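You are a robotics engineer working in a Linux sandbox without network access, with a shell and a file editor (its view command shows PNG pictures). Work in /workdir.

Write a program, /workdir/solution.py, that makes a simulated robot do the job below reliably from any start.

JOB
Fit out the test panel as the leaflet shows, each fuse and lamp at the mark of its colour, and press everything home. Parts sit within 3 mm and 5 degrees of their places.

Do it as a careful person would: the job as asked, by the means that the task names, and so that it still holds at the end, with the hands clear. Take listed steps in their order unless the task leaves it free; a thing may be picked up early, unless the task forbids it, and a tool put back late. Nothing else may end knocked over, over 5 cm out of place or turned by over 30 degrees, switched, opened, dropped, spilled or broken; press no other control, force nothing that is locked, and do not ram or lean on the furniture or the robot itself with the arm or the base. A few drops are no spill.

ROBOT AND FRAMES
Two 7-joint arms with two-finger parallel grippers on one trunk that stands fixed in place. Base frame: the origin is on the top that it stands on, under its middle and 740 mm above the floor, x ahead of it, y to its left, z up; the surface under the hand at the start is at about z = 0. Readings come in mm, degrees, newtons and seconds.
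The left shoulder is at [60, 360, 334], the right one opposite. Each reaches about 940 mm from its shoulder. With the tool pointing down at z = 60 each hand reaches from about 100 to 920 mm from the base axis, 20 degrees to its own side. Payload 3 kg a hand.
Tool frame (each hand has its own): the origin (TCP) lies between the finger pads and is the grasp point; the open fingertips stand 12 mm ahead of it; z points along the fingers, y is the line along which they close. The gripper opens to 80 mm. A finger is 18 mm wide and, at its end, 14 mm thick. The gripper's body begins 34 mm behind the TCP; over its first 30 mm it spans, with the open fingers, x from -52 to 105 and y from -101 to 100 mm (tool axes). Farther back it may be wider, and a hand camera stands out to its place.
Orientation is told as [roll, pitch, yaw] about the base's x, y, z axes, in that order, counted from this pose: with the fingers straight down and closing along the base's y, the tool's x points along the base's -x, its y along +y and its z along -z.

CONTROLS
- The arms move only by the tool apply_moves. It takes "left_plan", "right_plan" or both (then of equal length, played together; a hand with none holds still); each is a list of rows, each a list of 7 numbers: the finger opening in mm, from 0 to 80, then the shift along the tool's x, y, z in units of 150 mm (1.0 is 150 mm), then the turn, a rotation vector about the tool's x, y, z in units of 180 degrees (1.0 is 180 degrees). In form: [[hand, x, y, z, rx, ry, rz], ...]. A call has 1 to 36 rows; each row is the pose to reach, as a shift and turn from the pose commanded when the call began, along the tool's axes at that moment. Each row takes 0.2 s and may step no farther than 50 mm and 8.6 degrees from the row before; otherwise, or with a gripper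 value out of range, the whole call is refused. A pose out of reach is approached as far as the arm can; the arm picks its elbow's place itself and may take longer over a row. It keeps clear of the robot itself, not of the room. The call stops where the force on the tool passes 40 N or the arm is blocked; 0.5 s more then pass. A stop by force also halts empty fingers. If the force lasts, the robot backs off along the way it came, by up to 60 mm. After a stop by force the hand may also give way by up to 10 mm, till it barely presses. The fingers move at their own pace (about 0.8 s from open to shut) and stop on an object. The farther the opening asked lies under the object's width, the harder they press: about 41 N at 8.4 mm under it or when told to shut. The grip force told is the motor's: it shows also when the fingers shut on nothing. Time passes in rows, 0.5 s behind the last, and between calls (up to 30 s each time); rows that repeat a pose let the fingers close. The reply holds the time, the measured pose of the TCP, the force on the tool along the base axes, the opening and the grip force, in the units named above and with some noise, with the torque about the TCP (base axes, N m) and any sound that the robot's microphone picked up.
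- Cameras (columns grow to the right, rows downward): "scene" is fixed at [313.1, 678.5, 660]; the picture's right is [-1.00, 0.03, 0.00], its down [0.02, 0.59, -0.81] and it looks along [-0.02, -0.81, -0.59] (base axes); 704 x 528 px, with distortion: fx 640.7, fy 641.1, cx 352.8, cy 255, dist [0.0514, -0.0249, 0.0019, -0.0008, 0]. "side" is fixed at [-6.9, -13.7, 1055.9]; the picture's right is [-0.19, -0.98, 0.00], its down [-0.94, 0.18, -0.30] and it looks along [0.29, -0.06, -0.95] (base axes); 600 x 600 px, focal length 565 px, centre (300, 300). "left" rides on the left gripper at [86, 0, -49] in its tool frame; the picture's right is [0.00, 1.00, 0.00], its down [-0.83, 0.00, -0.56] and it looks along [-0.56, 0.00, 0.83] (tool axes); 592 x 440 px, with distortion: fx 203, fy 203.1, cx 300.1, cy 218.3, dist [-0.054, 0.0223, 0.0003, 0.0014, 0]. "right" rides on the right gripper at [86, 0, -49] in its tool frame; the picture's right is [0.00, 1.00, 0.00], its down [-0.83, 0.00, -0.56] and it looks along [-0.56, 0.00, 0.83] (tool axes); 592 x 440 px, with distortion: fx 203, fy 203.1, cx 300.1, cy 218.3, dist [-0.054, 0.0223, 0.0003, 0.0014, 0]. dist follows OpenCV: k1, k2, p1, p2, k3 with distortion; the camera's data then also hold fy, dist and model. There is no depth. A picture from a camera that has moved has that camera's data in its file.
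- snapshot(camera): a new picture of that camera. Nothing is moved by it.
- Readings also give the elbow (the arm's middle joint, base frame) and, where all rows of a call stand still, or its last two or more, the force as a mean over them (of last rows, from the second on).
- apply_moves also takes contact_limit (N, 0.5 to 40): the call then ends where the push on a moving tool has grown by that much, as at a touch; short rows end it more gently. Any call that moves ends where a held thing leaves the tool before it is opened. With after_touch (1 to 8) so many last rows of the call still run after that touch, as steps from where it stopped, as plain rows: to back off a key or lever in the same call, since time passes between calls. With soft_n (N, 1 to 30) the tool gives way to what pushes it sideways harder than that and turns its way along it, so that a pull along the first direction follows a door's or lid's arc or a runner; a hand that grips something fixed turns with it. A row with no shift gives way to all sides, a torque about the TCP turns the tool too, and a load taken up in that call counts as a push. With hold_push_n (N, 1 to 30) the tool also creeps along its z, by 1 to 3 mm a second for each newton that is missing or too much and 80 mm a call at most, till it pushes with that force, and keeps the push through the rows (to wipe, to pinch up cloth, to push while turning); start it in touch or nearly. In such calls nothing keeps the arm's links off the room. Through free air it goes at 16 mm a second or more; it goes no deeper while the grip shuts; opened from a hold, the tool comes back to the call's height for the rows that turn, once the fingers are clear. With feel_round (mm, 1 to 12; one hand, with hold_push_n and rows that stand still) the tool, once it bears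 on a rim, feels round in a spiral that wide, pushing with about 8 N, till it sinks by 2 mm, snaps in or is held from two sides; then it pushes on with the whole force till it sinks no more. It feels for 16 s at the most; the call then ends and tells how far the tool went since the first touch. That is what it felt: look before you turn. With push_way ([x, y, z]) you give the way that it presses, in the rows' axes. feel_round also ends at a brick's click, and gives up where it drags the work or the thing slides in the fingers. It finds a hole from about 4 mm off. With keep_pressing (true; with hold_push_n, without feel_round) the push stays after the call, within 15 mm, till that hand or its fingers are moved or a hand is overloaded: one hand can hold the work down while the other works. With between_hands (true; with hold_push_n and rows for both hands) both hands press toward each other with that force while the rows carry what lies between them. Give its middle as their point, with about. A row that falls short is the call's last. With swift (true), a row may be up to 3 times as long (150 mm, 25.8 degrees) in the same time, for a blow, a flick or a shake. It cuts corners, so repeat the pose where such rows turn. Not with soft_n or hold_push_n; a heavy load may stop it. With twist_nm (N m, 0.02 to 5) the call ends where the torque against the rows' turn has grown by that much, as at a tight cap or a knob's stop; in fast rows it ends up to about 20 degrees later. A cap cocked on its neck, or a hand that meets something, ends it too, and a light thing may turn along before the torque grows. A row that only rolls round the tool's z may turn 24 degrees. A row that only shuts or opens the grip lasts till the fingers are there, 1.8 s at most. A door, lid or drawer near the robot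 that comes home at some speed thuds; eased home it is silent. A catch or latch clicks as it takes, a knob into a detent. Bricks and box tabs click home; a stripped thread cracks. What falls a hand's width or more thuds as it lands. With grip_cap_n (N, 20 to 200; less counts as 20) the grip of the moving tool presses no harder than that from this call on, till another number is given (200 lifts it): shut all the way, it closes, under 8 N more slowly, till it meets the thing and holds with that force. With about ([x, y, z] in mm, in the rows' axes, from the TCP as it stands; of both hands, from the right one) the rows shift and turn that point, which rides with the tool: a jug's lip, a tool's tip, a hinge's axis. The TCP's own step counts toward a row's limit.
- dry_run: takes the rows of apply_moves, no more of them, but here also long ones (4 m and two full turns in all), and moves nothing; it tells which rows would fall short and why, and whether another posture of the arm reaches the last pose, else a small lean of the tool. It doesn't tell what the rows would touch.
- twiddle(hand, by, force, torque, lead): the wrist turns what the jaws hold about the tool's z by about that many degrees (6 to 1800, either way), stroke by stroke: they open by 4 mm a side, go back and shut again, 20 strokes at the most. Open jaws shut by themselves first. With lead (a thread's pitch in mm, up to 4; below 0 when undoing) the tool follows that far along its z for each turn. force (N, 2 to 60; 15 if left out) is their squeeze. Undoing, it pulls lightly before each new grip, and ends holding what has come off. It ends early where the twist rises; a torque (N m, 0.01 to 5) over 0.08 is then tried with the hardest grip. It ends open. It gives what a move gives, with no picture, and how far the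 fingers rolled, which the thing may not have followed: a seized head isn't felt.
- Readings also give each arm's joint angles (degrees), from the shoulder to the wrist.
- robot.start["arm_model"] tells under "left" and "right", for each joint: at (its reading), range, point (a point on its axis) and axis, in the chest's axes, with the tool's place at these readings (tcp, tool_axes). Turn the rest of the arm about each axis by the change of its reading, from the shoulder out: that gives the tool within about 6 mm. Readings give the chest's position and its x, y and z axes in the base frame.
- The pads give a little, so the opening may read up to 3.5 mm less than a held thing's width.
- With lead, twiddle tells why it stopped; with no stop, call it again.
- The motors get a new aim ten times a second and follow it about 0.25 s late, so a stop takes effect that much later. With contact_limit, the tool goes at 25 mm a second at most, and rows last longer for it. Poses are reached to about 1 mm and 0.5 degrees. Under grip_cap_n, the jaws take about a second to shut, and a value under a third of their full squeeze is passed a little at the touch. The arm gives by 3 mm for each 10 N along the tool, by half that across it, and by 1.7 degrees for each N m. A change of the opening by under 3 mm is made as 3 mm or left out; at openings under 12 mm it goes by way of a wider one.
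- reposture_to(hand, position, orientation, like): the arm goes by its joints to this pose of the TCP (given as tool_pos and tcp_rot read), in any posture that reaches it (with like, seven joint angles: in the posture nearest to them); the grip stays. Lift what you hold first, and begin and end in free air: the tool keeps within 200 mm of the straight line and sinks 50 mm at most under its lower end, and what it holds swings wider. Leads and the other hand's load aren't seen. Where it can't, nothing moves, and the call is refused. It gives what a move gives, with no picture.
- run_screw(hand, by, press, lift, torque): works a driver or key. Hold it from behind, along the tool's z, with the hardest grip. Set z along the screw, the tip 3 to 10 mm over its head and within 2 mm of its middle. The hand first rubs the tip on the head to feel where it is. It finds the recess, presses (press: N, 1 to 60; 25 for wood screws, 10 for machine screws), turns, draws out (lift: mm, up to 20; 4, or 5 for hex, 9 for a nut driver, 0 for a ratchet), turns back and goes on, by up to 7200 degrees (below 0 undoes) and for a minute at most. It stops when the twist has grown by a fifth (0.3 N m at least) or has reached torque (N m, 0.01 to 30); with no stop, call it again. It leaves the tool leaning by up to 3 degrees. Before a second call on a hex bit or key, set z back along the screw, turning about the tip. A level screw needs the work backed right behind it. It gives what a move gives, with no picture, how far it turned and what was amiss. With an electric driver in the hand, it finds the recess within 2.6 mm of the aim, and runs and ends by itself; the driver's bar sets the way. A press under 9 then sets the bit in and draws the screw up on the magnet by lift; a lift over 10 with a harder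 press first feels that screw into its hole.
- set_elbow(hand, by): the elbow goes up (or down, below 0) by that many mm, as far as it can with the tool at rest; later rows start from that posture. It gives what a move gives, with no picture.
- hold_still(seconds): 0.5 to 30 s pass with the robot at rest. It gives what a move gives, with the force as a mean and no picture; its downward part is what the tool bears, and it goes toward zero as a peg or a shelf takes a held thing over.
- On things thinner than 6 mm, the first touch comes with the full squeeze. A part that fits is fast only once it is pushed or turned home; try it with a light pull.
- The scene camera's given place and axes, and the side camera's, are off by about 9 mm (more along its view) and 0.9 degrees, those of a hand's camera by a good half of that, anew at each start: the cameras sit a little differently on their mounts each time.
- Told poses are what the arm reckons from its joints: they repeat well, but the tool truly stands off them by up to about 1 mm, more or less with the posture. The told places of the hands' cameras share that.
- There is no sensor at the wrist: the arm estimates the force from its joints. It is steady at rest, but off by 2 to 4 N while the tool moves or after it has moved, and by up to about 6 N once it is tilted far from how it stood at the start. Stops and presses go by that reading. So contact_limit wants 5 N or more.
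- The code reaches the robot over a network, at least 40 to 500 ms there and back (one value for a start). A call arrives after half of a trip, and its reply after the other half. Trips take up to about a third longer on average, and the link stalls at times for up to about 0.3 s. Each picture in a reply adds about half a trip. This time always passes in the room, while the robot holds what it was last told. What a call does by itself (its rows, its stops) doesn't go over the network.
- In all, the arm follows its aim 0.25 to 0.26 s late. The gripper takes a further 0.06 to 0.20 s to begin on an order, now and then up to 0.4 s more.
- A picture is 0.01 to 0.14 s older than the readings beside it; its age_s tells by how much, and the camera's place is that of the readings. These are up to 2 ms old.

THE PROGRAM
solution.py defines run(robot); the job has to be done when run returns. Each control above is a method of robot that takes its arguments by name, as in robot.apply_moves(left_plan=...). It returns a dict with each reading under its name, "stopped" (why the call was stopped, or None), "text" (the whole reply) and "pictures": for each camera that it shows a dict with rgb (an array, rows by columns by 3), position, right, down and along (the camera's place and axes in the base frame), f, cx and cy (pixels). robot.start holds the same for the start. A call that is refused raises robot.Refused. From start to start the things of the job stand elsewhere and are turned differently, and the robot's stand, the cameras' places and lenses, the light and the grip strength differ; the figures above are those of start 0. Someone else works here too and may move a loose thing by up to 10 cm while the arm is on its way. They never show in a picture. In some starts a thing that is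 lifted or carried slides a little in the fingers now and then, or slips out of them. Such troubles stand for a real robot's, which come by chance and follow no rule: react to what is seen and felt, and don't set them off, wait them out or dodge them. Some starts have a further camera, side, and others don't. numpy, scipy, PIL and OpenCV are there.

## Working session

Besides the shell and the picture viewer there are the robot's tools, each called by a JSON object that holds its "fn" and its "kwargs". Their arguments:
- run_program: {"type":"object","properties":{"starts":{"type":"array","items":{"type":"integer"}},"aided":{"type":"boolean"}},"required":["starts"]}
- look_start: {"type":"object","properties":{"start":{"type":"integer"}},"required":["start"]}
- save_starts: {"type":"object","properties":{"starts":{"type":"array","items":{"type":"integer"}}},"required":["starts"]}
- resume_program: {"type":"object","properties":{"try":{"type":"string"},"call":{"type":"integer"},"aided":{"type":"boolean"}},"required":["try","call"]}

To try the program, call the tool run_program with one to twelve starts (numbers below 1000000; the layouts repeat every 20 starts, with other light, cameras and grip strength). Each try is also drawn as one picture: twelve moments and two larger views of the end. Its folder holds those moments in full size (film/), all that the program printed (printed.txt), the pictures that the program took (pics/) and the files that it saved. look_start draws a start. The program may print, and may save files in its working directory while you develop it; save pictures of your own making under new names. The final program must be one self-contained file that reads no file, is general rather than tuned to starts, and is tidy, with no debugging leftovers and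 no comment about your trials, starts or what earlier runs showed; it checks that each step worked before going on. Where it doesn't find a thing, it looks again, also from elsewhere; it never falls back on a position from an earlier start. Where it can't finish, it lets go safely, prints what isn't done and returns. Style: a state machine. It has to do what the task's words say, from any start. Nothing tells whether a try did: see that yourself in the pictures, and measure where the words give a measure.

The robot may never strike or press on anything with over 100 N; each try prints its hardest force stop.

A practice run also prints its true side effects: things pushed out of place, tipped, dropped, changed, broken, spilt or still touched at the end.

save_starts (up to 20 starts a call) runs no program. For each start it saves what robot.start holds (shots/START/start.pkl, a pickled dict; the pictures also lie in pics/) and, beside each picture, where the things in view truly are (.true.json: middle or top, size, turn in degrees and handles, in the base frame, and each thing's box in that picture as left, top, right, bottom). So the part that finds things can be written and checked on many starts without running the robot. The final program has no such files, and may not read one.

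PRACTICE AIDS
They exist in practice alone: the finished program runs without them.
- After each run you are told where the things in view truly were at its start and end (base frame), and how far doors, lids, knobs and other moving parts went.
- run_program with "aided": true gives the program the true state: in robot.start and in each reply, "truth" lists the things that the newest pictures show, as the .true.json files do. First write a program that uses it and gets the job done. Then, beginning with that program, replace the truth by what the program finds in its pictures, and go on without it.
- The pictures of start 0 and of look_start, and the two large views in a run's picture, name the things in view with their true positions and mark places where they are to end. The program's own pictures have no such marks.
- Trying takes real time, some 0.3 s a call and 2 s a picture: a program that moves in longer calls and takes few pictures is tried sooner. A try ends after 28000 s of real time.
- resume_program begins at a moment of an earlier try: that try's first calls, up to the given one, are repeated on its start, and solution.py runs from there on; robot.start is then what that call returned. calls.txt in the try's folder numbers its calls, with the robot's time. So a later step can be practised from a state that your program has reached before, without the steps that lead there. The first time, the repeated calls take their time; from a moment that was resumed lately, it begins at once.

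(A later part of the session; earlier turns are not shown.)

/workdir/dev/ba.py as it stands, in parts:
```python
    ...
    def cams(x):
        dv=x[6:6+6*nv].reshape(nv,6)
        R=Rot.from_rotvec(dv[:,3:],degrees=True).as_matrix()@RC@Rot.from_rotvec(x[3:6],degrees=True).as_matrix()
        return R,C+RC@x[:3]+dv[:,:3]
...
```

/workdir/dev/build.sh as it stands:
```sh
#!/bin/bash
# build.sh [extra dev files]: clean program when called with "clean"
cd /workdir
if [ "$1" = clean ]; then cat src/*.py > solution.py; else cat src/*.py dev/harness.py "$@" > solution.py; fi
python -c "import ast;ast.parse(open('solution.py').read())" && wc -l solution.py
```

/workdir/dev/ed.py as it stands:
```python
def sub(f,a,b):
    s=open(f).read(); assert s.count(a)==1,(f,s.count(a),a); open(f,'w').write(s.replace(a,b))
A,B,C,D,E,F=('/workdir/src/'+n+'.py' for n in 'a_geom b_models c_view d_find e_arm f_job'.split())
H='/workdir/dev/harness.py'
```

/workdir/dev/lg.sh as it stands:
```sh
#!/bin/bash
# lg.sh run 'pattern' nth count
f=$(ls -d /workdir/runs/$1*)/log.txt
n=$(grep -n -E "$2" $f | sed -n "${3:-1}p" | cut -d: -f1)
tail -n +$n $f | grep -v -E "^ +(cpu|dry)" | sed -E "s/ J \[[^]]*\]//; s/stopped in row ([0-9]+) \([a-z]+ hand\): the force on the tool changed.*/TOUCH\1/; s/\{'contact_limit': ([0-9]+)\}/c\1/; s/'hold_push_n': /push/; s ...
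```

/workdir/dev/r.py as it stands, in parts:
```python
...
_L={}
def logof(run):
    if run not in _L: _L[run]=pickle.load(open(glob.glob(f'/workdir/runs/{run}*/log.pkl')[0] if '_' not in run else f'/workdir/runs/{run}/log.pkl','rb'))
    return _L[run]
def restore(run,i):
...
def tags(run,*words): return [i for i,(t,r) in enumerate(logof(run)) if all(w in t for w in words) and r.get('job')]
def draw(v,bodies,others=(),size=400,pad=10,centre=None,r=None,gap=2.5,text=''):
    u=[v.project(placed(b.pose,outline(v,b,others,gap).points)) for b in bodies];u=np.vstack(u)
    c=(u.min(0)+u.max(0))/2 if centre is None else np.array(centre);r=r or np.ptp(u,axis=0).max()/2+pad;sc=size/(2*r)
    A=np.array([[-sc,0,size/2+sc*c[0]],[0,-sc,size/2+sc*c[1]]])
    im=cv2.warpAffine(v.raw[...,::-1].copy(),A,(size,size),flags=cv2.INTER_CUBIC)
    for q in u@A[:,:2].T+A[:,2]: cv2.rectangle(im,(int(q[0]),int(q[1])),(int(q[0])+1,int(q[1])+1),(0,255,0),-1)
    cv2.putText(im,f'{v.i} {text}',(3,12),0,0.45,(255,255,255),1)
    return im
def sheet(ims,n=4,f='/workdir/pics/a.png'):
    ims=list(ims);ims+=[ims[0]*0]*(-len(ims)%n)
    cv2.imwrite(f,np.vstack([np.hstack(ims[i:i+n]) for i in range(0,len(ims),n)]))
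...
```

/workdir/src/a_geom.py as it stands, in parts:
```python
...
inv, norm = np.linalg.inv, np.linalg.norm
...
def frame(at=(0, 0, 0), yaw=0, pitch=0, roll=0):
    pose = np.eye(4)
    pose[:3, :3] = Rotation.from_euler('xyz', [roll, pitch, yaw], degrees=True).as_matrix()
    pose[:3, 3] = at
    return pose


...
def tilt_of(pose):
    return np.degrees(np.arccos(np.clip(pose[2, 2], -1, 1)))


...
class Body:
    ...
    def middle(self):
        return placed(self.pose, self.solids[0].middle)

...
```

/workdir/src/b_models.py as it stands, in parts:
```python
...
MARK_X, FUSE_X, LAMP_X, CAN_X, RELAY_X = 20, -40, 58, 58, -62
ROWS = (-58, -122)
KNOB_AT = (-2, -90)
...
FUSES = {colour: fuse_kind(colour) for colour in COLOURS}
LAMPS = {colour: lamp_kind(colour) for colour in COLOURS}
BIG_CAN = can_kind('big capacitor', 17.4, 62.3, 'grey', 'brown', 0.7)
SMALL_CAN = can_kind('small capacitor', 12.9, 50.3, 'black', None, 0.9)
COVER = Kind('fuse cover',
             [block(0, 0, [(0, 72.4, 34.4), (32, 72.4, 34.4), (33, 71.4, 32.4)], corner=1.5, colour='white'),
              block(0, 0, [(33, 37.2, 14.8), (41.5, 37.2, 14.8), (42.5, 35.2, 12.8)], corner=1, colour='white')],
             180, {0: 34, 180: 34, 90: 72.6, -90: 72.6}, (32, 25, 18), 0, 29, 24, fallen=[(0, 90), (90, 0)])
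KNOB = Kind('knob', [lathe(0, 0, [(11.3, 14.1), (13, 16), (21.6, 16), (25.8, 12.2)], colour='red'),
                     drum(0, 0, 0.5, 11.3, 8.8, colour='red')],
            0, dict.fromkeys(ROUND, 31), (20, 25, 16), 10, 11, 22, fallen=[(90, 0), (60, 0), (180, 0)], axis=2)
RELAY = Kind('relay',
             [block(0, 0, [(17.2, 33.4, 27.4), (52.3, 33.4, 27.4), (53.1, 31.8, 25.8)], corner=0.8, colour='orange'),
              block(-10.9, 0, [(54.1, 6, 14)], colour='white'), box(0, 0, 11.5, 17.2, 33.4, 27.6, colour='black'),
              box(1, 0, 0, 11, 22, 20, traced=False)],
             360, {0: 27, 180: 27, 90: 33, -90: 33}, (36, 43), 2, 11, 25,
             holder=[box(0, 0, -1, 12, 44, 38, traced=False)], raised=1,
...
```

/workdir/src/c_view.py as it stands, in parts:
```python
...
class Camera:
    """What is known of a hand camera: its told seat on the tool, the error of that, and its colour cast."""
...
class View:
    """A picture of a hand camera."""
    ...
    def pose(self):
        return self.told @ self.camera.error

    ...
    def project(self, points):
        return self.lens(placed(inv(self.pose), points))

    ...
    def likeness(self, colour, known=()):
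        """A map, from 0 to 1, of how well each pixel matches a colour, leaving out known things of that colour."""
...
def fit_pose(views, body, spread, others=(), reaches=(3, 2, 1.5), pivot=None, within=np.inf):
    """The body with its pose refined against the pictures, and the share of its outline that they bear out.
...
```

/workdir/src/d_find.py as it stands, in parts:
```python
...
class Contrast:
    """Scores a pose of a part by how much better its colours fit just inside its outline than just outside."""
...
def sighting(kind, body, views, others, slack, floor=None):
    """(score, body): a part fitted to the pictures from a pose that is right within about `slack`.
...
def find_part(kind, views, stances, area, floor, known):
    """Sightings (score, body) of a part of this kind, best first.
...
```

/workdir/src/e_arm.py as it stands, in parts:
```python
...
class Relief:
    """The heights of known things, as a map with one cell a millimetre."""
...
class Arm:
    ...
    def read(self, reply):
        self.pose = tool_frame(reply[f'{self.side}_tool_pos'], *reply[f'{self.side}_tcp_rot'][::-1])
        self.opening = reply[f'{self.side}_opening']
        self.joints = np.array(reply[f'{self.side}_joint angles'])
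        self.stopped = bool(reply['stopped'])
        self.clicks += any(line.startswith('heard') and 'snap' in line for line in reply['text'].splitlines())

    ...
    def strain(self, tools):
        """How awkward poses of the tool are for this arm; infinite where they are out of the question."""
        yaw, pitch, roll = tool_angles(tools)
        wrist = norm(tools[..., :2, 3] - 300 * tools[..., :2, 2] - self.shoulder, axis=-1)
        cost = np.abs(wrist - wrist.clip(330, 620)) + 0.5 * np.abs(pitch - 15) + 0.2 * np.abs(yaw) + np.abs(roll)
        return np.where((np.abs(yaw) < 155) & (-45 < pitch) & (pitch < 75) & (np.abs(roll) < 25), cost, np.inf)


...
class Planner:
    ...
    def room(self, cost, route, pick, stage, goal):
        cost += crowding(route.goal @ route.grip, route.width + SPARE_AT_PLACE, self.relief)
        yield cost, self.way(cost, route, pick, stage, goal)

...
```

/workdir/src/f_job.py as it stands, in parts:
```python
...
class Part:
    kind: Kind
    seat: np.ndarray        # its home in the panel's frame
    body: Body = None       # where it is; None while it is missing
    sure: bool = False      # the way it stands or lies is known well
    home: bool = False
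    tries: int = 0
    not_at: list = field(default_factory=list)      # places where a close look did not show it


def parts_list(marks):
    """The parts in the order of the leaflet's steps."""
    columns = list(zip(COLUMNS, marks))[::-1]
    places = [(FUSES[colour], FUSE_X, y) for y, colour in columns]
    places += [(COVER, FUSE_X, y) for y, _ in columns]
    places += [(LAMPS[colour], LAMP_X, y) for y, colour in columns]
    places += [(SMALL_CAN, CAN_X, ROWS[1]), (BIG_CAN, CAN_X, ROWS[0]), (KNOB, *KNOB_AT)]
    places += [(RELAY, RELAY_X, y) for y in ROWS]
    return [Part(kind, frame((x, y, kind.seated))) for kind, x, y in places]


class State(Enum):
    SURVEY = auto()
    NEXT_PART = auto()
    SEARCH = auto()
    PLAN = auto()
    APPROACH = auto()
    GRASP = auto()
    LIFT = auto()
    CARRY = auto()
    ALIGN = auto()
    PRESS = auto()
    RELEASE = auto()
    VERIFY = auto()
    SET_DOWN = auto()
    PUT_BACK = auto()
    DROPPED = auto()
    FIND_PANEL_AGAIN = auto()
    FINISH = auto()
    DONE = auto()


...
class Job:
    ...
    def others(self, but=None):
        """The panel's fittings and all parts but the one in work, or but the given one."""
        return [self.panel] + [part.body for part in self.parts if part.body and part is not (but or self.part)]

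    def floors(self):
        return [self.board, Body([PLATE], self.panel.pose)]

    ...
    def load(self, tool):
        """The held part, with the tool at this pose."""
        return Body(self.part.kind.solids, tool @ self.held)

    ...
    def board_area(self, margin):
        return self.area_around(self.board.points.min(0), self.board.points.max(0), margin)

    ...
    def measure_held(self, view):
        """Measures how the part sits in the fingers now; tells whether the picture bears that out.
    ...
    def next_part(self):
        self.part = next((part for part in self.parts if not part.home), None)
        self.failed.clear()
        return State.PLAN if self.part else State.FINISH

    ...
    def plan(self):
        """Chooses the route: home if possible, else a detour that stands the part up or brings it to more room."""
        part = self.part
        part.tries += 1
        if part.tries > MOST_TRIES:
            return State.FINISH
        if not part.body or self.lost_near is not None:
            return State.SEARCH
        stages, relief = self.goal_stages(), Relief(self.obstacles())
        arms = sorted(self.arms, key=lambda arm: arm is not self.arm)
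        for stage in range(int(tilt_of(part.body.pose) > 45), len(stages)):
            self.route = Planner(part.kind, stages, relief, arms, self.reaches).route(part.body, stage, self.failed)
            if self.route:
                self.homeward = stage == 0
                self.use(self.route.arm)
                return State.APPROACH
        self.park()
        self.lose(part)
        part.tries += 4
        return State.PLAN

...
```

```bash
cd /workdir; grep route runs/016_start0/log.txt | sed -E 's/array//g; s/np.float64//g; s/np.int64//g; s/ +/ /g' | cut -c1-140; (timeout 550 python dev/y2.py 1 4 0 3 6 9 > /tmp/o1 2>&1 &) ; timeout 550 python dev/y2.py 2 4 10 11 12 > /tmp/o2 2>&1; sleep 20; cat /tmp/o1 /tmp/o2
```

```text
 route 2 dry 4 ('left', (13), ([280.6, 224.7, 30.5, -0.2, 15. , 0. ]), ([ 239.5, -114. , 62.6, 0.3, 15. , 0. ]))
 route 2 dry 2 ('left', (13), ([279.5, 93.8, 30.6, -0.9, -0. , 0. ]), ([238.6, -55. , 63. , 0.3, 0. , 0. ]))
 route 2 dry 7 ('left', (13), ([280.7, 159.5, 33.6, -1.9, 10. , 0. ]), ([239.5, 2.6, 66. , 0.3, 10. , 0. ]))
 route 2 dry 2 ('left', (34.0), ([400.5, 160.8, 42.7, 0.1, 15. , 0. ]), ([ 239.8, -113.4, 67.2, 0.4, 15. , 0. ]))
 route 2 dry 2 ('left', (34.0), ([399.9, 95.2, 42.7, 0.2, 15. , 0. ]), ([238.3, -55.5, 67.2, 0.3, 15. , 0. ]))
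 route 2 dry 2 ('left', (34.0), ([399.5, 225.9, 42.7, 0.1, 15. , 0. ]), ([238.3, 2.7, 67.2, 0.3, 15. , 0. ]))
 route 24 dry 22 ('left', (21), ([206.4, 159.9, 44.6, -15.1, 20. , 0. ]), ([ 338.4, -113. , 69.9, 0.4, 20. , 0. ]))
 route 24 dry 53 ('left', (21), ([206.3, 224.5, 44.3, -0. , 30. , 0. ]), ([338. , -55.2, 69.5, 0.4, 30. , 0. ]))
 route 24 dry 3 ('left', (21), ([204.6, 94.5, 44.6, -29.8, 15. , 0. ]), ([337.4, 2.6, 69.8, 0.4, 15. , 0. ]))
 route 24 dry 2 ('right', (25.8), ([ 323.9, -436.1, 49. , -15. , 15. , -0. ]), ([ 338.8, -241.5, 73.4, 0.4, 15. , 0. ]))
 route 24 dry 2 ('right', (34.8), ([ 324.1, -355.5, 61. , -15. , 15. , -0. ]), ([ 337.5, -178.8, 85.4, -0.1, 15. , 0. ]))
 route 24 dry 2 ('right', (31), ([ 410.3, -396.2, 41. , 0. , 15. , 0. ]), ([ 278.8, -211. , 75.9, -15.1, 15. , -0. ]))
 route 1 dry 2 ('right', (27), ([ 233.8, -356. , 47.7, -0.1, 30. , 0. ]), ([ 217.5, -178.6, 73.1, -0. , 30. , 0. ]))
 route 1 dry 2 ('right', (27), ([ 233.9, -436. , 47.7, 0.1, 35. , 0. ]), ([ 217.6, -243.2, 73.3, -0. , 35. , 0. ]))
blue fuse (294,257,19 t0 h-128) | 0r w13+14 [-128,10]>[241,-114,68,0,10] 1s
blue fuse (228,260,19 t0 h-28) NONE e197 4s
blue fuse (259,247,19 t0 h18) | 1l w13+14 [18,45]>[369,372,17,-30,45] | 0l w13+14 [-30,5]>[240,-114,65,0,5] 3s
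blue fuse (251,217,19 t0 h-71) | 1l w51+7 [19,25]>[358,380,18,0,25] | 0l w13+14 [90,5]>[240,-114,65,0,5] 7s
fuse cover (381,90,29 t90 h163) | 2l w42+14 [73,5]>[355,401,17,0,5] | 1l w73+7 [-90,-25]>[356,382,33,60,65] | 0l w34+14 [-30,15]>[240,-114,68,0,15] 3s
fuse cover (368,91,29 t90 h-169) | 2l w42+14 [-79,5]>[370,365,17,45,5] | 1l w73+7 [135,-20]>[356,382,39,60,70] | 0l w34+14 [-30,15]>[240,-114,68,0,15] 4s
fuse cover (462,-17,29 t90 h-9) | 2l w73+7 [-9,0]>[378,403,17,45,0] | 1l w73+7 [-135,-25]>[356,382,33,60,65] | 0l w34+14 [-30,15]>[240,-114,68,0,15] 4s
fuse cover (375,90,29 t90 h148) | 2l w42+14 [58,5]>[355,401,17,0,5] | 1l w73+7 [-90,-25]>[356,382,33,60,65] | 0l w34+14 [-30,15]>[240,-114,68,0,15] 4s
blue lamp (261,132,23 t90 h-15) NONE e61 1s
blue lamp (143,222,11 t90 h117) NONE e19 1s
blue lamp (137,134,11 t90 h-43) | 2r w21+14 [-43,5]>[377,-642,17,-45,5] | 1r w21+14 [135,-20]>[420,-490,45,-120,70] | 0r w21+14 [0,15]>[338,-114,68,0,15] 5s
blue lamp (146,200,11 t90 h-88) | 2r w38+14 [2,-5]>[354,-639,17,0,-5] | 1r w21+14 [90,-20]>[420,-490,45,-120,70] | 0r w21+14 [0,15]>[338,-114,68,0,15] 4s
small capacitor (295,-396,25 t90 h95) NONE e179 2s
small capacitor (383,-457,25 t90 h-45) | 1r w26+14 [135,-20]>[358,-615,40,60,70] | 0r w26+14 [0,15]>[338,-242,74,0,15] 2s
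small capacitor (328,-425,25 t90 h-16) | 2r w26+14 [-16,20]>[387,-652,19,-45,20] | 1r w26+14 [135,-20]>[358,-615,40,60,70] | 0r w26+14 [0,15]>[338,-242,74,0,15] 3s
small capacitor (357,-341,25 t90 h82) | 2r w58+14 [-8,20]>[357,-591,19,0,20] | 1r w26+14 [-90,-20]>[358,-615,40,60,70] | 0r w26+14 [0,15]>[338,-242,74,0,15] 4s
big capacitor (316,-338,29 t90 h113) | 2r w70+10 [23,15]>[355,-585,17,0,15] | 1r w35+14 [-90,-20]>[356,-618,51,60,70] | 0r w35+14 [0,15]>[338,-178,86,0,15] 4s
big capacitor (318,-365,29 t90 h-81) | 2r w35+14 [-81,10]>[391,-656,20,-45,10] | 1r w35+14 [135,-25]>[355,-620,50,60,65] | 0r w35+14 [0,15]>[338,-178,86,0,15] 4s
big capacitor (348,-406,29 t90 h-28) | 1r w35+14 [152,-20]>[355,-620,50,60,70] | 0r w35+14 [0,15]>[338,-178,86,0,15] 2s
big capacitor (353,-425,29 t90 h-55) | 1r w35+14 [-55,50]>[353,-620,53,15,-40] | 0r w35+14 [0,15]>[338,-178,86,0,15] 2s
knob (430,-393,28 t60 h-65) | 1r w31+14 [122,1]>[391,-488,38,-75,60] | 0r w31+14 [0,10]>[278,-210,71,-15,10] 31s
knob (447,-298,28 t60 h70) NONE e89 1s
knob (350,-361,20 t180 h-42) NONE e1 1s
knob (464,-352,28 t90 h52) | 2r w25+14 [142,25]>[391,-407,31,0,25] | 1r w31+14 [90,-25]>[326,-487,38,-60,65] | 0r w31+14 [0,10]>[278,-210,71,-15,10] 25s
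relay (226,-302,25 t180 h36) NONE e5 0s
relay (301,-379,26 t90 h53) | 2r w33+14 [53,25]>[390,-426,31,-45,25] | 1r w33+14 [135,-25]>[391,-427,49,-75,65] | 0r w33+14 [-75,20]>[218,-178,74,90,20] 2s
relay (277,-319,26 t90 h117) | 2r w54+14 [27,10]>[358,-458,29,0,10] | 1r w33+14 [-90,-25]>[359,-457,49,-60,65] | 0r w27+14 [30,25]>[218,-178,74,0,25] 2s
relay (295,-301,26 t90 h105) | 2l w33+14 [105,10]>[381,354,17,-45,10] | 1l w33+14 [135,-20]>[358,385,45,60,70] | 0l w27+14 [-30,15]>[218,-178,74,0,15] 2s
```

```bash
cd /workdir; python - <<'E'
import sys; sys.path.insert(0,'/workdir/dev')
from ed import *
sub(E,"""        cost = np.abs(wrist - wrist.clip(330, 620)) + 0.5 * np.abs(pitch - 15) + 0.2 * np.abs(yaw) + np.abs(roll)
""","""        across = np.maximum(-self.sign * tools[..., 1, 3] - 90, 0)
        cost = np.abs(wrist - wrist.clip(330, 620)) + across + 0.5 * np.abs(pitch - 15) + 0.2 * np.abs(yaw) + np.abs(roll)
""")
sub(E,"        cost = np.abs(wrist - wrist.clip(330, 620)) + across + 0.5 * np.abs(pitch - 15) + 0.2 * np.abs(yaw) + np.abs(roll)\n","        turned = 0.5 * np.abs(pitch - 15) + 0.2 * np.abs(yaw) + np.abs(roll)\n        cost = np.abs(wrist - wrist.clip(330, 620)) + across + turned\n")
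sub(B,"(20, 25, 16), 10, 11, 22, fallen","(20, 25, 16, 12), 10, 11, 22,\n            fallen")
sub(F,"""    seat: np.ndarray        # its home in the panel's frame
""","""    step: int               # of the leaflet
    seat: np.ndarray        # its home in the panel's frame
""")
s=open(F).read()
a,b=s.index("    places = [(FUSES"),s.index("class State")
s=s[:a]+'''    steps = [[(FUSES[colour], FUSE_X, y) for y, colour in columns],
             [(COVER, FUSE_X, y) for y, _ in columns],
             [(LAMPS[colour], LAMP_X, y) for y, colour in columns],
             [(SMALL_CAN, CAN_X, ROWS[1]), (BIG_CAN, CAN_X, ROWS[0])],
             [(KNOB, *KNOB_AT)],
             [(RELAY, RELAY_X, y) for y in ROWS]]
    return [Part(kind, step, frame((x, y, kind.seated))) for step, places in enumerate(steps) for kind, x, y in places]


'''+s[b:]
open(F,'w').write(s)
sub(F,"""        self.part = next((part for part in self.parts if not part.home), None)
""","""        \"\"\"Within a step, a part that is hard to get at waits for the others, which may make room.\"\"\"
        waiting = [part for part in self.parts if not part.home]
        self.part = min(waiting, key=lambda part: (part.step, part.tries), default=None)
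""")
sub(F,"""        part.tries += 4
        return State.PLAN""","""        part.tries += 4
        return State.NEXT_PART""")
E
dev/build.sh
```

```text
1701 solution.py
```

{"fn": "run_program", "kwargs": {"starts": [0,12]}}

```text
start 0: the program ran to its end; ended at 585 s after 405 calls; force stops 0; side effects: none; picture: runs/019_start0/film.png
truly, at the start (base frame, mm): big can capacitor middle [325.0, -355.0, 47.0], turned -90.0 degrees; small can capacitor middle [325.0, -435.0, 41.0], turned -90.0 degrees; red fuse middle [280.0, 159.0, 24.0], turned -90.0 degrees; yellow fuse middle [280.0, 94.0, 24.0], turned -90.0 degrees; blue fuse middle [280.0, 224.0, 24.0], turned -90.0 degrees; porcelain fuse cover middle [400.0, 225.0, 33.0], turned -90.0 degrees; porcelain fuse cover middle [400.0, 160.0, 33.0], turned -90.0 degrees; porcelain fuse cover middle [400.0, 95.0, 33.0], turned -90.0 degrees; red pilot lamp middle [205.0, 95.0, 31.0], turned -90.0 degrees; yellow pilot lamp middle [205.0, 225.0, 31.0], turned -90.0 degrees; blue pilot lamp middle [205.0, 160.0, 31.0], turned -90.0 degrees; mushroom knob middle [410.0, -395.0, 25.0], turned -90.0 degrees; plug-in relay middle [235.0, -355.0, 40.0], turned -90.0 degrees; plug-in relay middle [235.0, -435.0, 40.0], turned -90.0 degrees; test panel leaflet middle [599.0, -98.0, 133.0], turned -91.0 degrees; panel parts board middle [325.0, -120.0, 13.0], turned -90.0 degrees
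truly, at the end (base frame, mm): big can capacitor middle [337.0, -179.0, 71.0], turned -75.0 degrees; small can capacitor middle [337.0, -242.0, 65.0], turned -75.0 degrees; red fuse middle [240.0, 2.0, 56.0], turned -90.0 degrees; yellow fuse middle [241.0, -56.0, 56.0], turned -90.0 degrees; blue fuse middle [240.0, -114.0, 56.0], turned -90.0 degrees; porcelain fuse cover middle [240.0, 2.0, 57.0], turned -90.0 degrees; porcelain fuse cover middle [240.0, -114.0, 57.0], turned -90.0 degrees; porcelain fuse cover middle [240.0, -56.0, 57.0], turned -90.0 degrees; red pilot lamp middle [338.0, 2.0, 56.0], turned -60.0 degrees; yellow pilot lamp middle [338.0, -56.0, 56.0], turned -77.0 degrees; blue pilot lamp middle [338.0, -114.0, 56.0], turned -74.0 degrees; mushroom knob middle [278.0, -210.0, 59.0], turned -105.0 degrees; plug-in relay middle [218.0, -242.0, 65.0], turned -90.0 degrees; plug-in relay middle [218.0, -178.0, 65.0], turned -90.0 degrees; towel middle [123.0, 600.0, 20.0], its own corners [[53.0, 642.0, 1.0], [11.0, 548.0, 16.0], [268.0, 559.0, 1.0], [219.0, 688.0, 1.0]], 28% lying open; test panel middle [280.0, -120.0, 36.0], turned -90.0 degrees
All parts are fitted and pressed home.
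blue fuse: PA!PS+=
small capacitor: PRAGLC=
: ZR

start 12: the program ran to its end; ended at 634 s after 435 calls; force stops 1, the hardest at 40 N; side effects: none; picture: runs/019_start12/film.png
truly, at the start (base frame, mm): big can capacitor middle [325.0, -355.0, 47.0], turned -90.0 degrees; small can capacitor middle [325.0, -435.0, 41.0], turned -90.0 degrees; red fuse middle [280.0, 159.0, 24.0], turned -90.0 degrees; yellow fuse middle [280.0, 94.0, 24.0], turned -90.0 degrees; blue fuse middle [280.0, 224.0, 24.0], turned -90.0 degrees; porcelain fuse cover middle [400.0, 225.0, 33.0], turned -90.0 degrees; porcelain fuse cover middle [400.0, 160.0, 33.0], turned -90.0 degrees; porcelain fuse cover middle [400.0, 95.0, 33.0], turned -90.0 degrees; red pilot lamp middle [205.0, 95.0, 31.0], turned -90.0 degrees; yellow pilot lamp middle [205.0, 225.0, 31.0], turned -90.0 degrees; blue pilot lamp middle [205.0, 160.0, 31.0], turned -90.0 degrees; mushroom knob middle [410.0, -395.0, 25.0], turned -90.0 degrees; plug-in relay middle [235.0, -355.0, 40.0], turned -90.0 degrees; plug-in relay middle [235.0, -435.0, 40.0], turned -90.0 degrees; test panel leaflet middle [595.0, -120.0, 133.0], turned -90.0 degrees; panel parts board middle [325.0, -120.0, 13.0], turned -90.0 degrees
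truly, at the end (base frame, mm): big can capacitor middle [338.0, -178.0, 71.0], turned -90.0 degrees; small can capacitor middle [325.0, -435.0, 41.0], turned -90.0 degrees; red fuse middle [240.0, 2.0, 56.0], turned -90.0 degrees; yellow fuse middle [241.0, -56.0, 56.0], turned -90.0 degrees; blue fuse middle [240.0, -114.0, 56.0], turned -90.0 degrees; porcelain fuse cover middle [240.0, -56.0, 57.0], turned -90.0 degrees; porcelain fuse cover middle [240.0, 2.0, 57.0], turned -90.0 degrees; porcelain fuse cover middle [240.0, -114.0, 57.0], turned -89.0 degrees; red pilot lamp middle [338.0, 2.0, 56.0], turned -75.0 degrees; yellow pilot lamp middle [338.0, -56.0, 56.0], turned -75.0 degrees; blue pilot lamp middle [338.0, -114.0, 56.0], turned -75.0 degrees; mushroom knob middle [410.0, -395.0, 25.0], turned -90.0 degrees; plug-in relay middle [235.0, -355.0, 40.0], turned -90.0 degrees; plug-in relay middle [235.0, -435.0, 40.0], turned -90.0 degrees; towel middle [123.0, 600.0, 20.0], its own corners [[53.0, 642.0, 1.0], [11.0, 548.0, 16.0], [268.0, 559.0, 1.0], [219.0, 688.0, 1.0]], 28% lying open; test panel middle [280.0, -120.0, 36.0], turned -90.0 degrees
The small capacitor was not found.
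Not done: small capacitor, knob, relay, relay
fuse cover: PS(399,159,33 t0 h180)+=
small capacitor: PA!PS(325,-435,45 t0 h0)PA!PS(325,-435,45 t0 h0)PA!PS(495,-293,13 t90 h-90)P!
big capacitor: PS+=
small capacitor: PSZ
```

```bash
cd /workdir; for r in 0 12; do echo == $r; grep -E "follow|lose|found|taken" runs/019_start$r/log.txt | sed -E 's/ +/ /g' | cut -c1-80 | paste -sd'|' | fold -w 3000; done; dev/lg.sh 019_start12 '## small capacitor approach' 1 14
```

```text
== 0
 found blue fuse (280,224,23 t0 h1)| found yellow fuse (279,94,23 t0 h0)| found red fuse (280,159,23 t0 h0)| found fuse cover (400,161,33 t0 h-180)| found fuse cover (400,95,33 t0 h0)| found fuse cover (400,226,33 t0 h-180)| found blue lamp (205,160,41 t0 h-0)| found yellow lamp (204,224,41 t0 h-0)| found red lamp (204,95,41 t0 h0)| found small capacitor (324,-436,44 t0 h-0)| found big capacitor (324,-356,51 t1 h0~)| found knob (409,-396,29 t0 h0)| found relay (234,-436,53 t0 h0)| found relay (234,-356,53 t0 h0)| follow 1 (279,225,23 t0 h0) off 1.10 score 0.89| lose yellow fuse 0.13| found yellow fuse (318,96,21 t5 h1~)| follow 1 (279,225,23 t0 h0) off 0.71 score 0.89| taken score 0.88| follow 2 (318,96,21 t7 h2~) off 0.55 score 0.80| taken score 0.76| follow 1 (279,160,23 t0 h-0) off 1.25 score 0.84| taken score 0.68| follow 1 (400,160,33 t0 h-180) off 0.53 score 1.00| taken score 0.78| follow 1 (400,95,33 t0 h0) off 0.26 score 1.00| taken score 0.79| follow 1 (400,225,33 t0 h-180) off 0.20 score 1.01| taken score 0.82| follow 1 (205,161,41 t0 h-0) off 0.95 score 0.84| taken score 0.91| follow 1 (205,225,41 t0 h-0) off 1.21 score 0.84| taken score 0.92| follow 1 (205,95,41 t0 h0) off 1.13 score 0.84| taken score 0.89| follow 1 (324,-436,44 t0 h0) off 0.53 score 0.47| follow 2 (324,-436,44 t0 h0) off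 0.56 score 0.47| taken score 0.42| follow 2 (324,-356,52 t0 h-0) off 1.44 score 0.85| taken score 0.90| follow 1 (409,-396,29 t0 h0) off 0.22 score 0.84| taken score 0.97| follow 1 (234,-436,53 t0 h0) off 0.45 score 1.03| taken score 0.89| follow 1 (234,-356,53 t0 h-0) off 0.67 score 0.90| taken score 0.89
== 12
 found blue fuse (280,223,24 t0 h0)| found yellow fuse (280,93,24 t0 h-177)| found red fuse (279,158,24 t0 h2)| found fuse cover (400,94,33 t0 h180)| found fuse cover (399,224,33 t0 h-0)| found fuse cover None| found blue lamp (204,159,42 t0 h0)| found yellow lamp (204,224,42 t0 h0)| found red lamp (204,94,42 t0 h0)| found small capacitor (326,-435,45 t0 h0)| found big capacitor None| found knob (410,-395,29 t0 h-0)| found relay (235,-435,53 t0 h0)| found relay (235,-355,53 t0 h-0)| follow 1 (279,224,24 t0 h-0) off 0.61 score 0.91| taken score 0.91| follow 1 (280,94,24 t0 h180) off 0.49 score 0.88| taken score 0.77| follow 1 (279,159,24 t0 h-0) off 0.39 score 0.89| taken score 0.84| follow 1 (400,95,33 t0 h180) off 1.03 score 1.02| taken score 0.88| follow 1 (400,225,33 t0 h-0) off 0.72 score 0.92| taken score 0.84| found fuse cover (399,159,33 t0 h180)| found big capacitor (325,-354,53 t0 h0)| follow 2 (400,160,33 t0 h180) off 1.11 score 0.94| taken score 0.87| follow 1 (205,159,42 t0 h0) off 0.73 score 0.84| taken score 0.92| follow 1 (205,225,42 t0 h0) off 0.80 score 0.88| taken score 0.92| follow 1 (205,95,42 t0 h0) off 0.57 score 0.81| taken score 0.87| follow 1 (325,-435,45 t0 h0) off 0.93 score 0.32| follow 2 (326,-435,44 t1 h0~) off 0.99 score 0.39| lose small capacitor 0.71| found small capacitor (325,-435,45 t0 h0)| follow 2 (326,-435,44 t1 h0~) off 1.29 score 0.40| lose small capacitor 0.85| found small capacitor (325,-435,45 t0 h0)| follow 2 (326,-435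,44 t1 h0~) off 1.39 score 0.40| lose small capacitor 0.85| found small capacitor (495,-293,13 t90 h-90)| lose small capacitor 0.34| found small capacitor None| found small capacitor None| found small capacitor None| follow 2 (327,-355,50 t0 h0~) off 3.40 score 0.78| follow 2 (326,-355,51 t0 h0~) off 0.37 score 0.74| taken score 0.55| found small capacitor None| found small capacitor None
## small capacitor approach t 423.10
 mv 279 r 5 [326.2 -435. 98.3] [0. 15.1 -15.1] F [0.9 0.4 1.3] w 39.90 stops so far: 1, the hardest at 40 N
78: follow 1 (325,-435,45 t0 h0) off 0.93 score 0.32
 mv 281 r 2 [319.5 -459.5 96. ] [0.1 15.1 -15. ] F [0. -0.1 -0.6] w 39.90 stops so far: 1, the hardest at 40 N
 mv 283 r 3 [332.2 -410.5 99.2] [0. 15.1 -15.1] F [-0.1 -0.4 0.4] w 39.90 stops so far: 1, the hardest at 40 N
80: follow 2 (326,-435,44 t1 h0~) off 0.99 score 0.39
 lose small capacitor 0.71
## small capacitor plan t 428.10
## small capacitor search t 428.10
 mv 285 r 4 [331.9 -410.8 170. ] [0. 15.1 -15.1] F [0. 0.7 0.6] w 79.90 stops so far: 1, the hardest at 40 N
 mv 286 r 5 [366. -495.9 169.6] [0. 25.2 0. ] F [-0.2 -1. 0.1] w 79.90 stops so far: 1, the hardest at 40 N
 mv 288 r 3 [415.9 -434.6 169.8] [-0.1 25.2 0. ] F [-0.7 0.9 -0.1] w 79.90 stops so far: 1, the hardest at 40 N
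 mv 290 r 3 [365.7 -375.4 169.9] [-0.1 25.1 0. ] F [-0.2 0.2 0.3] w 79.90 stops so far: 1, the hardest at 40 N
 found small capacitor (325,-435,45 t0 h0)
```

```bash
cd /workdir; cat > dev/y3.py <<'E'
exec(open('/workdir/dev/r.py').read())
def pair(run,i,k,colour,size=220):
    j,v=restore(run,i); b=j.parts[k].body
    u=v.project(b.points); c=(u.min(0)+u.max(0))/2; r=np.ptp(u,axis=0).max()/2+22
    a=draw(v,[b],[],size,centre=c,r=r,gap=9,text=run)
    v.raw=(np.dstack([v.likeness(colour)]*3)*255).astype('uint8')
    return [a,draw(v,[b],[],size,centre=c,r=r,gap=9,text=colour)]
if __name__=='__main__':
    ims=[]
    for run in ['019_start12','019_start0','016_start9','016_start2','016_start3','016_start13']:
        ims+=pair(run,tags(run,'small cap','approach')[0],9,'black')
        ims+=pair(run,tags(run,'small cap','grasp' if run!='019_start12' else 'search')[0],9 if run!='019_start12' else 11,'black')
        ims+=pair(run,tags(run,'big cap','approach')[0],10,'grey')
    sheet(ims,6)
E
python dev/y3.py
```

```text
(no output)
```

View /workdir/pics/a.png

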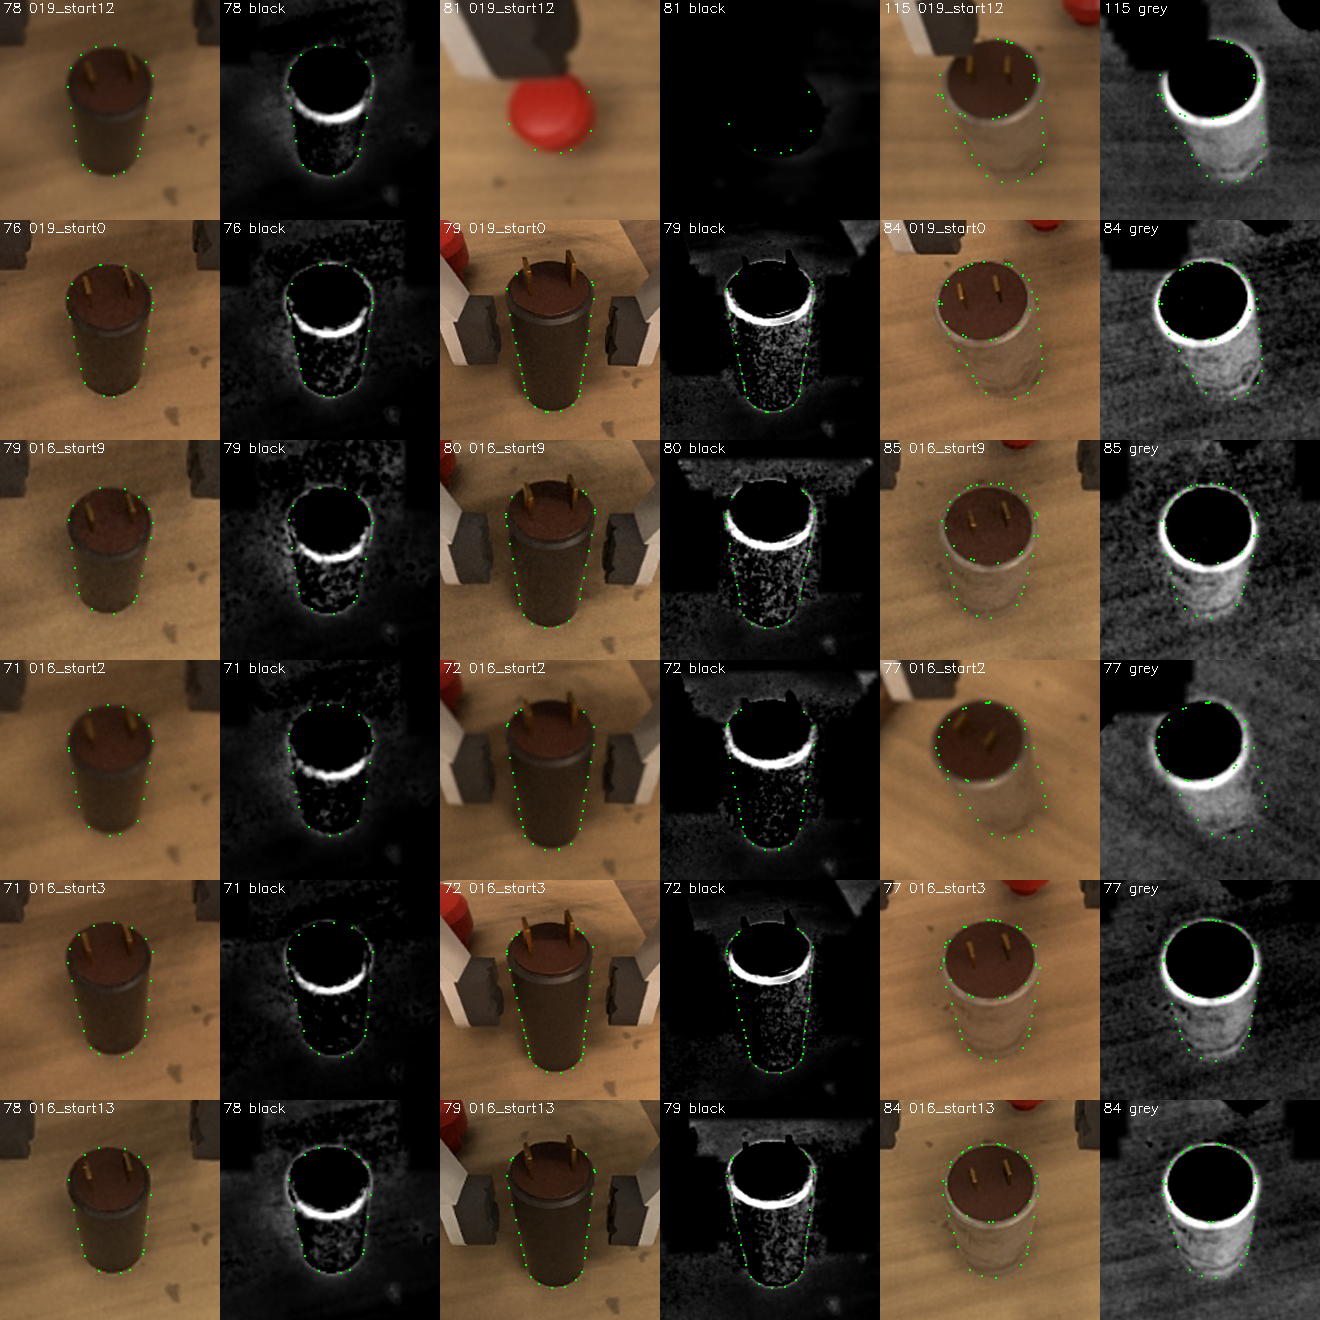

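```bash
cd /workdir; cat dev/w6.py dev/srch.py; ls runs | tail -22 | tr '\n' ' '; grep -n "dark\|'grey'\|'white'" -A1 dev/src_v2/c_view.py | head -20
```

```text
exec(open('/workdir/dev/srch.py').read())
from multiprocessing import Pool
def one(a):
    run,name,ids,was=a
    j=restore(run,ids[0])[0]; vs=[restore(run,i)[1] for i in ids[:3]]; k=j.part.kind
    near=vs[1].tool[:2,3]-(90,0)*np.array(vs[1].tool[0,3]<469); t=time.process_time()
    known=j.others()
    S=find_part(k,vs,k.stances,(near-190,np.minimum(near+190,(500,1e3))),Relief(j.floors()).under,known)
    if not S: return f'{run[9:]}/{ids[0]} {name} none',np.zeros((220,220,3),np.uint8)
    s,b=S[0]
    far=next((x for x,c in S if norm(c.middle-b.middle)>25),0)
    per=lambda c: min(norm(turn_between(c.pose,b.pose@frame(yaw=y))) for y in range(0,360,k.period or 10)) if k.axis!=0 else 0
    riv=next(((round(float(x),2),round(tilt_of(c.pose))) for x,c in S if norm(c.middle-b.middle)<25 and per(c)>40),0)
    v=min(vs,key=lambda v:norm(v.pose[:3,3]-b.middle)+1e3*(1-v.shows(b.points).mean()))
    try: im=draw(v,[b],(),size=220,pad=12,text=f'{s:.2f} t{tilt_of(b.pose):.0f}{"" if b.level else "~"}')
    except Exception: im=np.zeros((220,220,3),np.uint8)
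    return f'{run[9:]}/{ids[0]} {name[-6:]} {s:.2f} {b.middle.round().astype(int)} t{tilt_of(b.pose):.0f}{"" if b.level else "~"} far {far:.2f} riv {riv} {time.process_time()-t:.0f}s',im
jobs=[]
for run in sys.argv[1:]:
    L=open(f'runs/{run}/log.txt').read()
    for m in re.finditer(r'## ([a-z ]+) dropped.*?## [a-z ]+ search.*?pic (\d+)',L,re.S):
        i=int(m.group(2)); jobs.append((run,m.group(1),[i,i+1,i+2],0))
    for s in searches(run):
        if s[0]=='knob' and s[1][0] not in [j[2][0] for j in jobs if j[0]==run]: jobs.append((run,s[0],s[1][:3],0))
with Pool(2) as p: R=p.map(one,jobs,chunksize=4)
for t,_ in R: print(t)
sheet([im for _,im in R],8)
exec(open('/workdir/dev/r.py').read())
import re
def searches(run):
    """(part name, [picture numbers]) of each search state"""
    out=[];cur=None
    for l in open(f'/workdir/runs/{run}/log.txt'):
        if l.startswith('##'):
            cur=None
            if ' search ' in l: cur=[l[3:l.index(' search')],[],[]]; out.append(cur)
        elif cur and l.startswith('     pic'): cur[1].append(int(l.split()[1]))
        elif cur and l.startswith('   found'): cur[2].append(re.sub(' +',' ',l.strip()))
    return out
010_start9 011_start1 012_start1 012_start7 012_start8 012_start9 013_start8 014_start8 015_start1 015_start9 016_start0 016_start12 016_start13 016_start2 016_start3 016_start9 017_start12 017_start2 017_start3 018_start0 019_start0 019_start12 33:    elif colour == 'white':
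34-        match = ramp(redness + yellowness, 0.34, 0.2) * ramp(light, -0.35, 0.05)
```

```bash
cd /workdir; sed -n 16,42p dev/src_v2/c_view.py; cat > dev/y4.py <<'E'
# regression on normal runs: survey, approach, grasp, held
exec(open('/workdir/dev/r.py').read())
from multiprocessing import Pool
from collections import defaultdict
START={'blue fuse':[(280,224)],'yellow fuse':[(280,94)],'red fuse':[(280,159)],'fuse cover':[(400,95),(400,160),(400,225)],'blue lamp':[(205,160)],'yellow lamp':[(205,225)],'red lamp':[(205,95)],'small capacitor':[(325,-435)],'big capacitor':[(325,-355)],'knob':[(410,-395)],'relay':[(235,-355),(235,-435)]}
MODE=sys.argv[1]; KINDS=sys.argv[2].split(',') if len(sys.argv)>2 else ['']
def want(k): return any(w in k.name for w in KINDS)
def one(run):
    out=[]; L=logof(run)
    if 's' in MODE:
        i0=tags(run,'approach')[0]; j,_=restore(run,i0); cams=L[i0][1]['job']['cams']
        vs=[]
        for t,r in L[1:7]:
            side,p=list(r['pictures'].items())[0]; vs.append(View(p,Camera(*cams[side]),80))
        for k in dict.fromkeys(p.kind for p in j.parts):
            if not want(k): continue
            S=find_part(k,vs,[frame((0,0,k.raised))],j.board_area(0),Relief(j.floors()).under,[j.panel])
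            for xy in START[k.name]:
                hit=[(s,b) for s,b in S if norm(b.middle[:2]-xy)<4 and tilt_of(b.pose)<8]
                out.append(('survey',k.name,hit[0][0] if hit else 0,run))
                if hit and (not hit[0][1].level or abs(hit[0][1].pose[2,3]-12-k.raised)>2.5): out.append(('leaning',k.name,1,run))
            out.append(('false',k.name,-max([s for s,b in S if min(norm(b.middle[:2]-xy) for xy in START[k.name])>18]+[0]),run))
    if '017' in run: return out
    for i,(t,r) in enumerate(L):
        if not r.get('job') or r['job']['part'] is None: continue
        st=t.split()[-1]
        if not(st in('approach','grasp') and 'a' in MODE or st in ('lift','align') and 'h' in MODE): continue
        j,v=restore(run,i); k=j.part.kind
        if not want(k): continue
        if st in('approach','grasp'): out.append((st,k.name,sighting(k,j.part.body,[v],j.others(),3 if st=='approach' else .7)[0],f'{run}/{i}'))
        elif j.held is not None and v.hand and j.arm.opening>5:
            nxt=L[i+1][1]['job']['held']; ok=j.measure_held(v)
            b=j.load(v.tool); sc=(Contrast(k.solids,[v],())(b,[v])[0]+2*fit_pose([v],b,(.01,)*6,(),(1.5,))[1])/3/k.plain
            out.append(('held',k.name,sc*ok,f'{run}/{i}'))
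            if nxt is not None: out.append(('helddiff',k.name,-norm((nxt-j.held)[:3,3]),f'{run}/{i}'))
    _L.clear()
    return out
runs=[d.split('/')[-1] for p in ('015','016','017','019') for d in sorted(glob.glob(f'/workdir/runs/{p}*'))]
with Pool(2) as p: R=sum(p.map(one,runs,chunksize=1),[])
T=defaultdict(list)
for what,name,s,run in R: T[what,name.split()[-1] if 'cap' not in name else name.split()[0]].append((round(float(s),2),run.replace('_start',':')))
for key in sorted(T):
    v=sorted(T[key]); print(*key,len(v),'med',v[len(v)//2][0],' '.join(f'{s}@{r}' for s,r in v[:3]))
E
timeout 560 python dev/y4.py sah
```

```text
def colour_map(rgb, white, colour):
    def ramp(value, zero, one):
        return np.clip((value - zero) / (one - zero), 0, 1)

    red, green, blue = np.moveaxis(np.log(rgb / white + 0.04), -1, 0)
    redness, yellowness = red - green, green - blue
    light = green - np.median(green)
    if colour == 'red':
        match = ramp(redness - 0.6 * yellowness, 0.3, 0.6)
    elif colour == 'orange':
        match = ramp(redness, 0.3, 0.45) * ramp(yellowness, 0.28, 0.45)
    elif colour == 'yellow':
        match = ramp(yellowness, 0.42, 0.7) * ramp(redness, 0.45, 0.33)
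    elif colour == 'blue':
        match = ramp(redness + yellowness, 0.05, -0.4)
    elif colour == 'white':
        match = ramp(redness + yellowness, 0.34, 0.2) * ramp(light, -0.35, 0.05)
    elif colour == 'black':
        match = ramp(light, -0.1, -1.0) * ramp(redness, 0.65, 0.5)
    else:
        match = ramp(light + 2.5 * yellowness, 0.85, -0.1) * ramp(np.abs(redness - 0.15), 0.4, 0.25)
    return match.astype(np.float32)


@dataclass
approach big 24 med 0.7 0.53@016:12/77 0.55@016:2/78 0.57@015:1/137
approach cover 30 med 1.01 0.86@019:12/54 0.92@019:12/41 0.94@016:9/40
approach fuse 36 med 0.87 0.78@016:9/33 0.79@015:1/37 0.8@016:3/23
approach knob 11 med 0.84 0.77@016:12/83 0.79@015:1/211 0.82@015:1/210
approach lamp 31 med 0.84 0.66@016:9/58 0.7@016:9/59 0.76@016:13/72
approach relay 16 med 0.91 0.84@015:1/217 0.84@015:1/223 0.86@016:12/95
approach small 18 med 0.38 0.31@019:12/90 0.32@019:12/78 0.32@019:12/85
false big 13 med -0.28 -0.31@015:1 -0.31@016:9 -0.31@019:0
false cover 13 med 0.0 0.0@015:1 0.0@015:9 0.0@016:0
false fuse 39 med -0.28 -0.35@016:9 -0.33@016:0 -0.33@019:0
false knob 13 med 0.0 0.0@015:1 0.0@015:9 0.0@016:0
false lamp 39 med 0.0 -0.55@016:2 -0.52@015:9 -0.52@017:2
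false relay 13 med 0.0 0.0@015:1 0.0@015:9 0.0@016:0
false small 13 med -0.31 -0.37@019:0 -0.35@015:9 -0.35@016:13
grasp big 9 med 0.8 0.55@019:12/119 0.64@016:2/80 0.67@015:1/205
grasp cover 28 med 0.85 0.74@015:1/57 0.77@015:1/51 0.78@016:3/36
grasp fuse 28 med 0.78 0.66@016:13/28 0.67@016:3/24 0.68@019:0/35
grasp knob 8 med 0.96 0.93@015:1/212 0.94@016:2/88 0.95@016:9/93
grasp lamp 27 med 0.89 0.85@015:1/82 0.85@016:13/73 0.85@016:3/60
grasp relay 16 med 0.87 0.74@016:3/96 0.75@016:3/90 0.8@015:1/218
grasp small 8 med 0.37 0.32@016:12/72 0.33@015:1/110 0.34@016:2/72
held big 27 med 0.8 0.66@019:12/121 0.7@016:12/79 0.7@016:12/80
held cover 81 med 0.63 0.51@015:1/64 0.51@016:3/37 0.54@015:1/46
held fuse 85 med 0.67 0.52@016:0/20 0.53@016:13/29 0.54@016:0/19
held knob 24 med 0.87 0.79@016:12/87 0.81@016:0/88 0.82@016:3/85
held lamp 83 med 0.85 0.69@015:1/78 0.7@015:1/83 0.7@016:13/68
held relay 48 med 0.8 0.73@016:2/95 0.74@016:2/102 0.75@016:12/98
held small 24 med 0.64 0.55@016:2/74 0.56@016:12/74 0.57@016:3/75
helddiff big 18 med -0.0 -0.98@015:1/207 -0.0@015:1/206 -0.0@016:0/80
helddiff cover 54 med -0.0 -0.0@015:1/46 -0.0@015:1/47 -0.0@015:1/58
helddiff fuse 57 med -0.0 -0.12@016:2/26 -0.09@016:2/19 -0.0@015:1/23
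helddiff knob 16 med -0.0 -0.0@015:1/213 -0.0@015:1/214 -0.0@016:0/86
helddiff lamp 56 med -0.0 -2.0@016:13/68 -1.69@015:1/78 -0.0@015:1/70
helddiff relay 32 med -0.08 -0.19@016:13/104 -0.16@015:1/219 -0.16@016:13/98
helddiff small 16 med -0.0 -0.03@015:1/111 -0.0@015:1/112 -0.0@016:0/74
leaning big 4 med 1.0 1.0@016:13 1.0@017:12 1.0@017:2
leaning cover 4 med 1.0 1.0@016:0 1.0@016:13 1.0@016:2
leaning fuse 1 med 1.0 1.0@017:3
leaning small 1 med 1.0 1.0@017:12
survey big 13 med 0.58 0.0@015:9 0.0@016:9 0.53@016:2
survey cover 39 med 0.72 0.0@015:9 0.0@016:12 0.0@016:13
survey fuse 39 med 0.78 0.54@016:13 0.66@016:13 0.69@017:2
survey knob 13 med 0.94 0.9@016:2 0.91@017:2 0.93@016:3
survey lamp 39 med 0.85 0.72@017:2 0.74@016:13 0.74@017:2
survey relay 26 med 0.72 0.64@016:2 0.64@016:2 0.64@017:3
survey small 13 med 0.57 0.0@016:3 0.0@017:3 0.48@016:2
```

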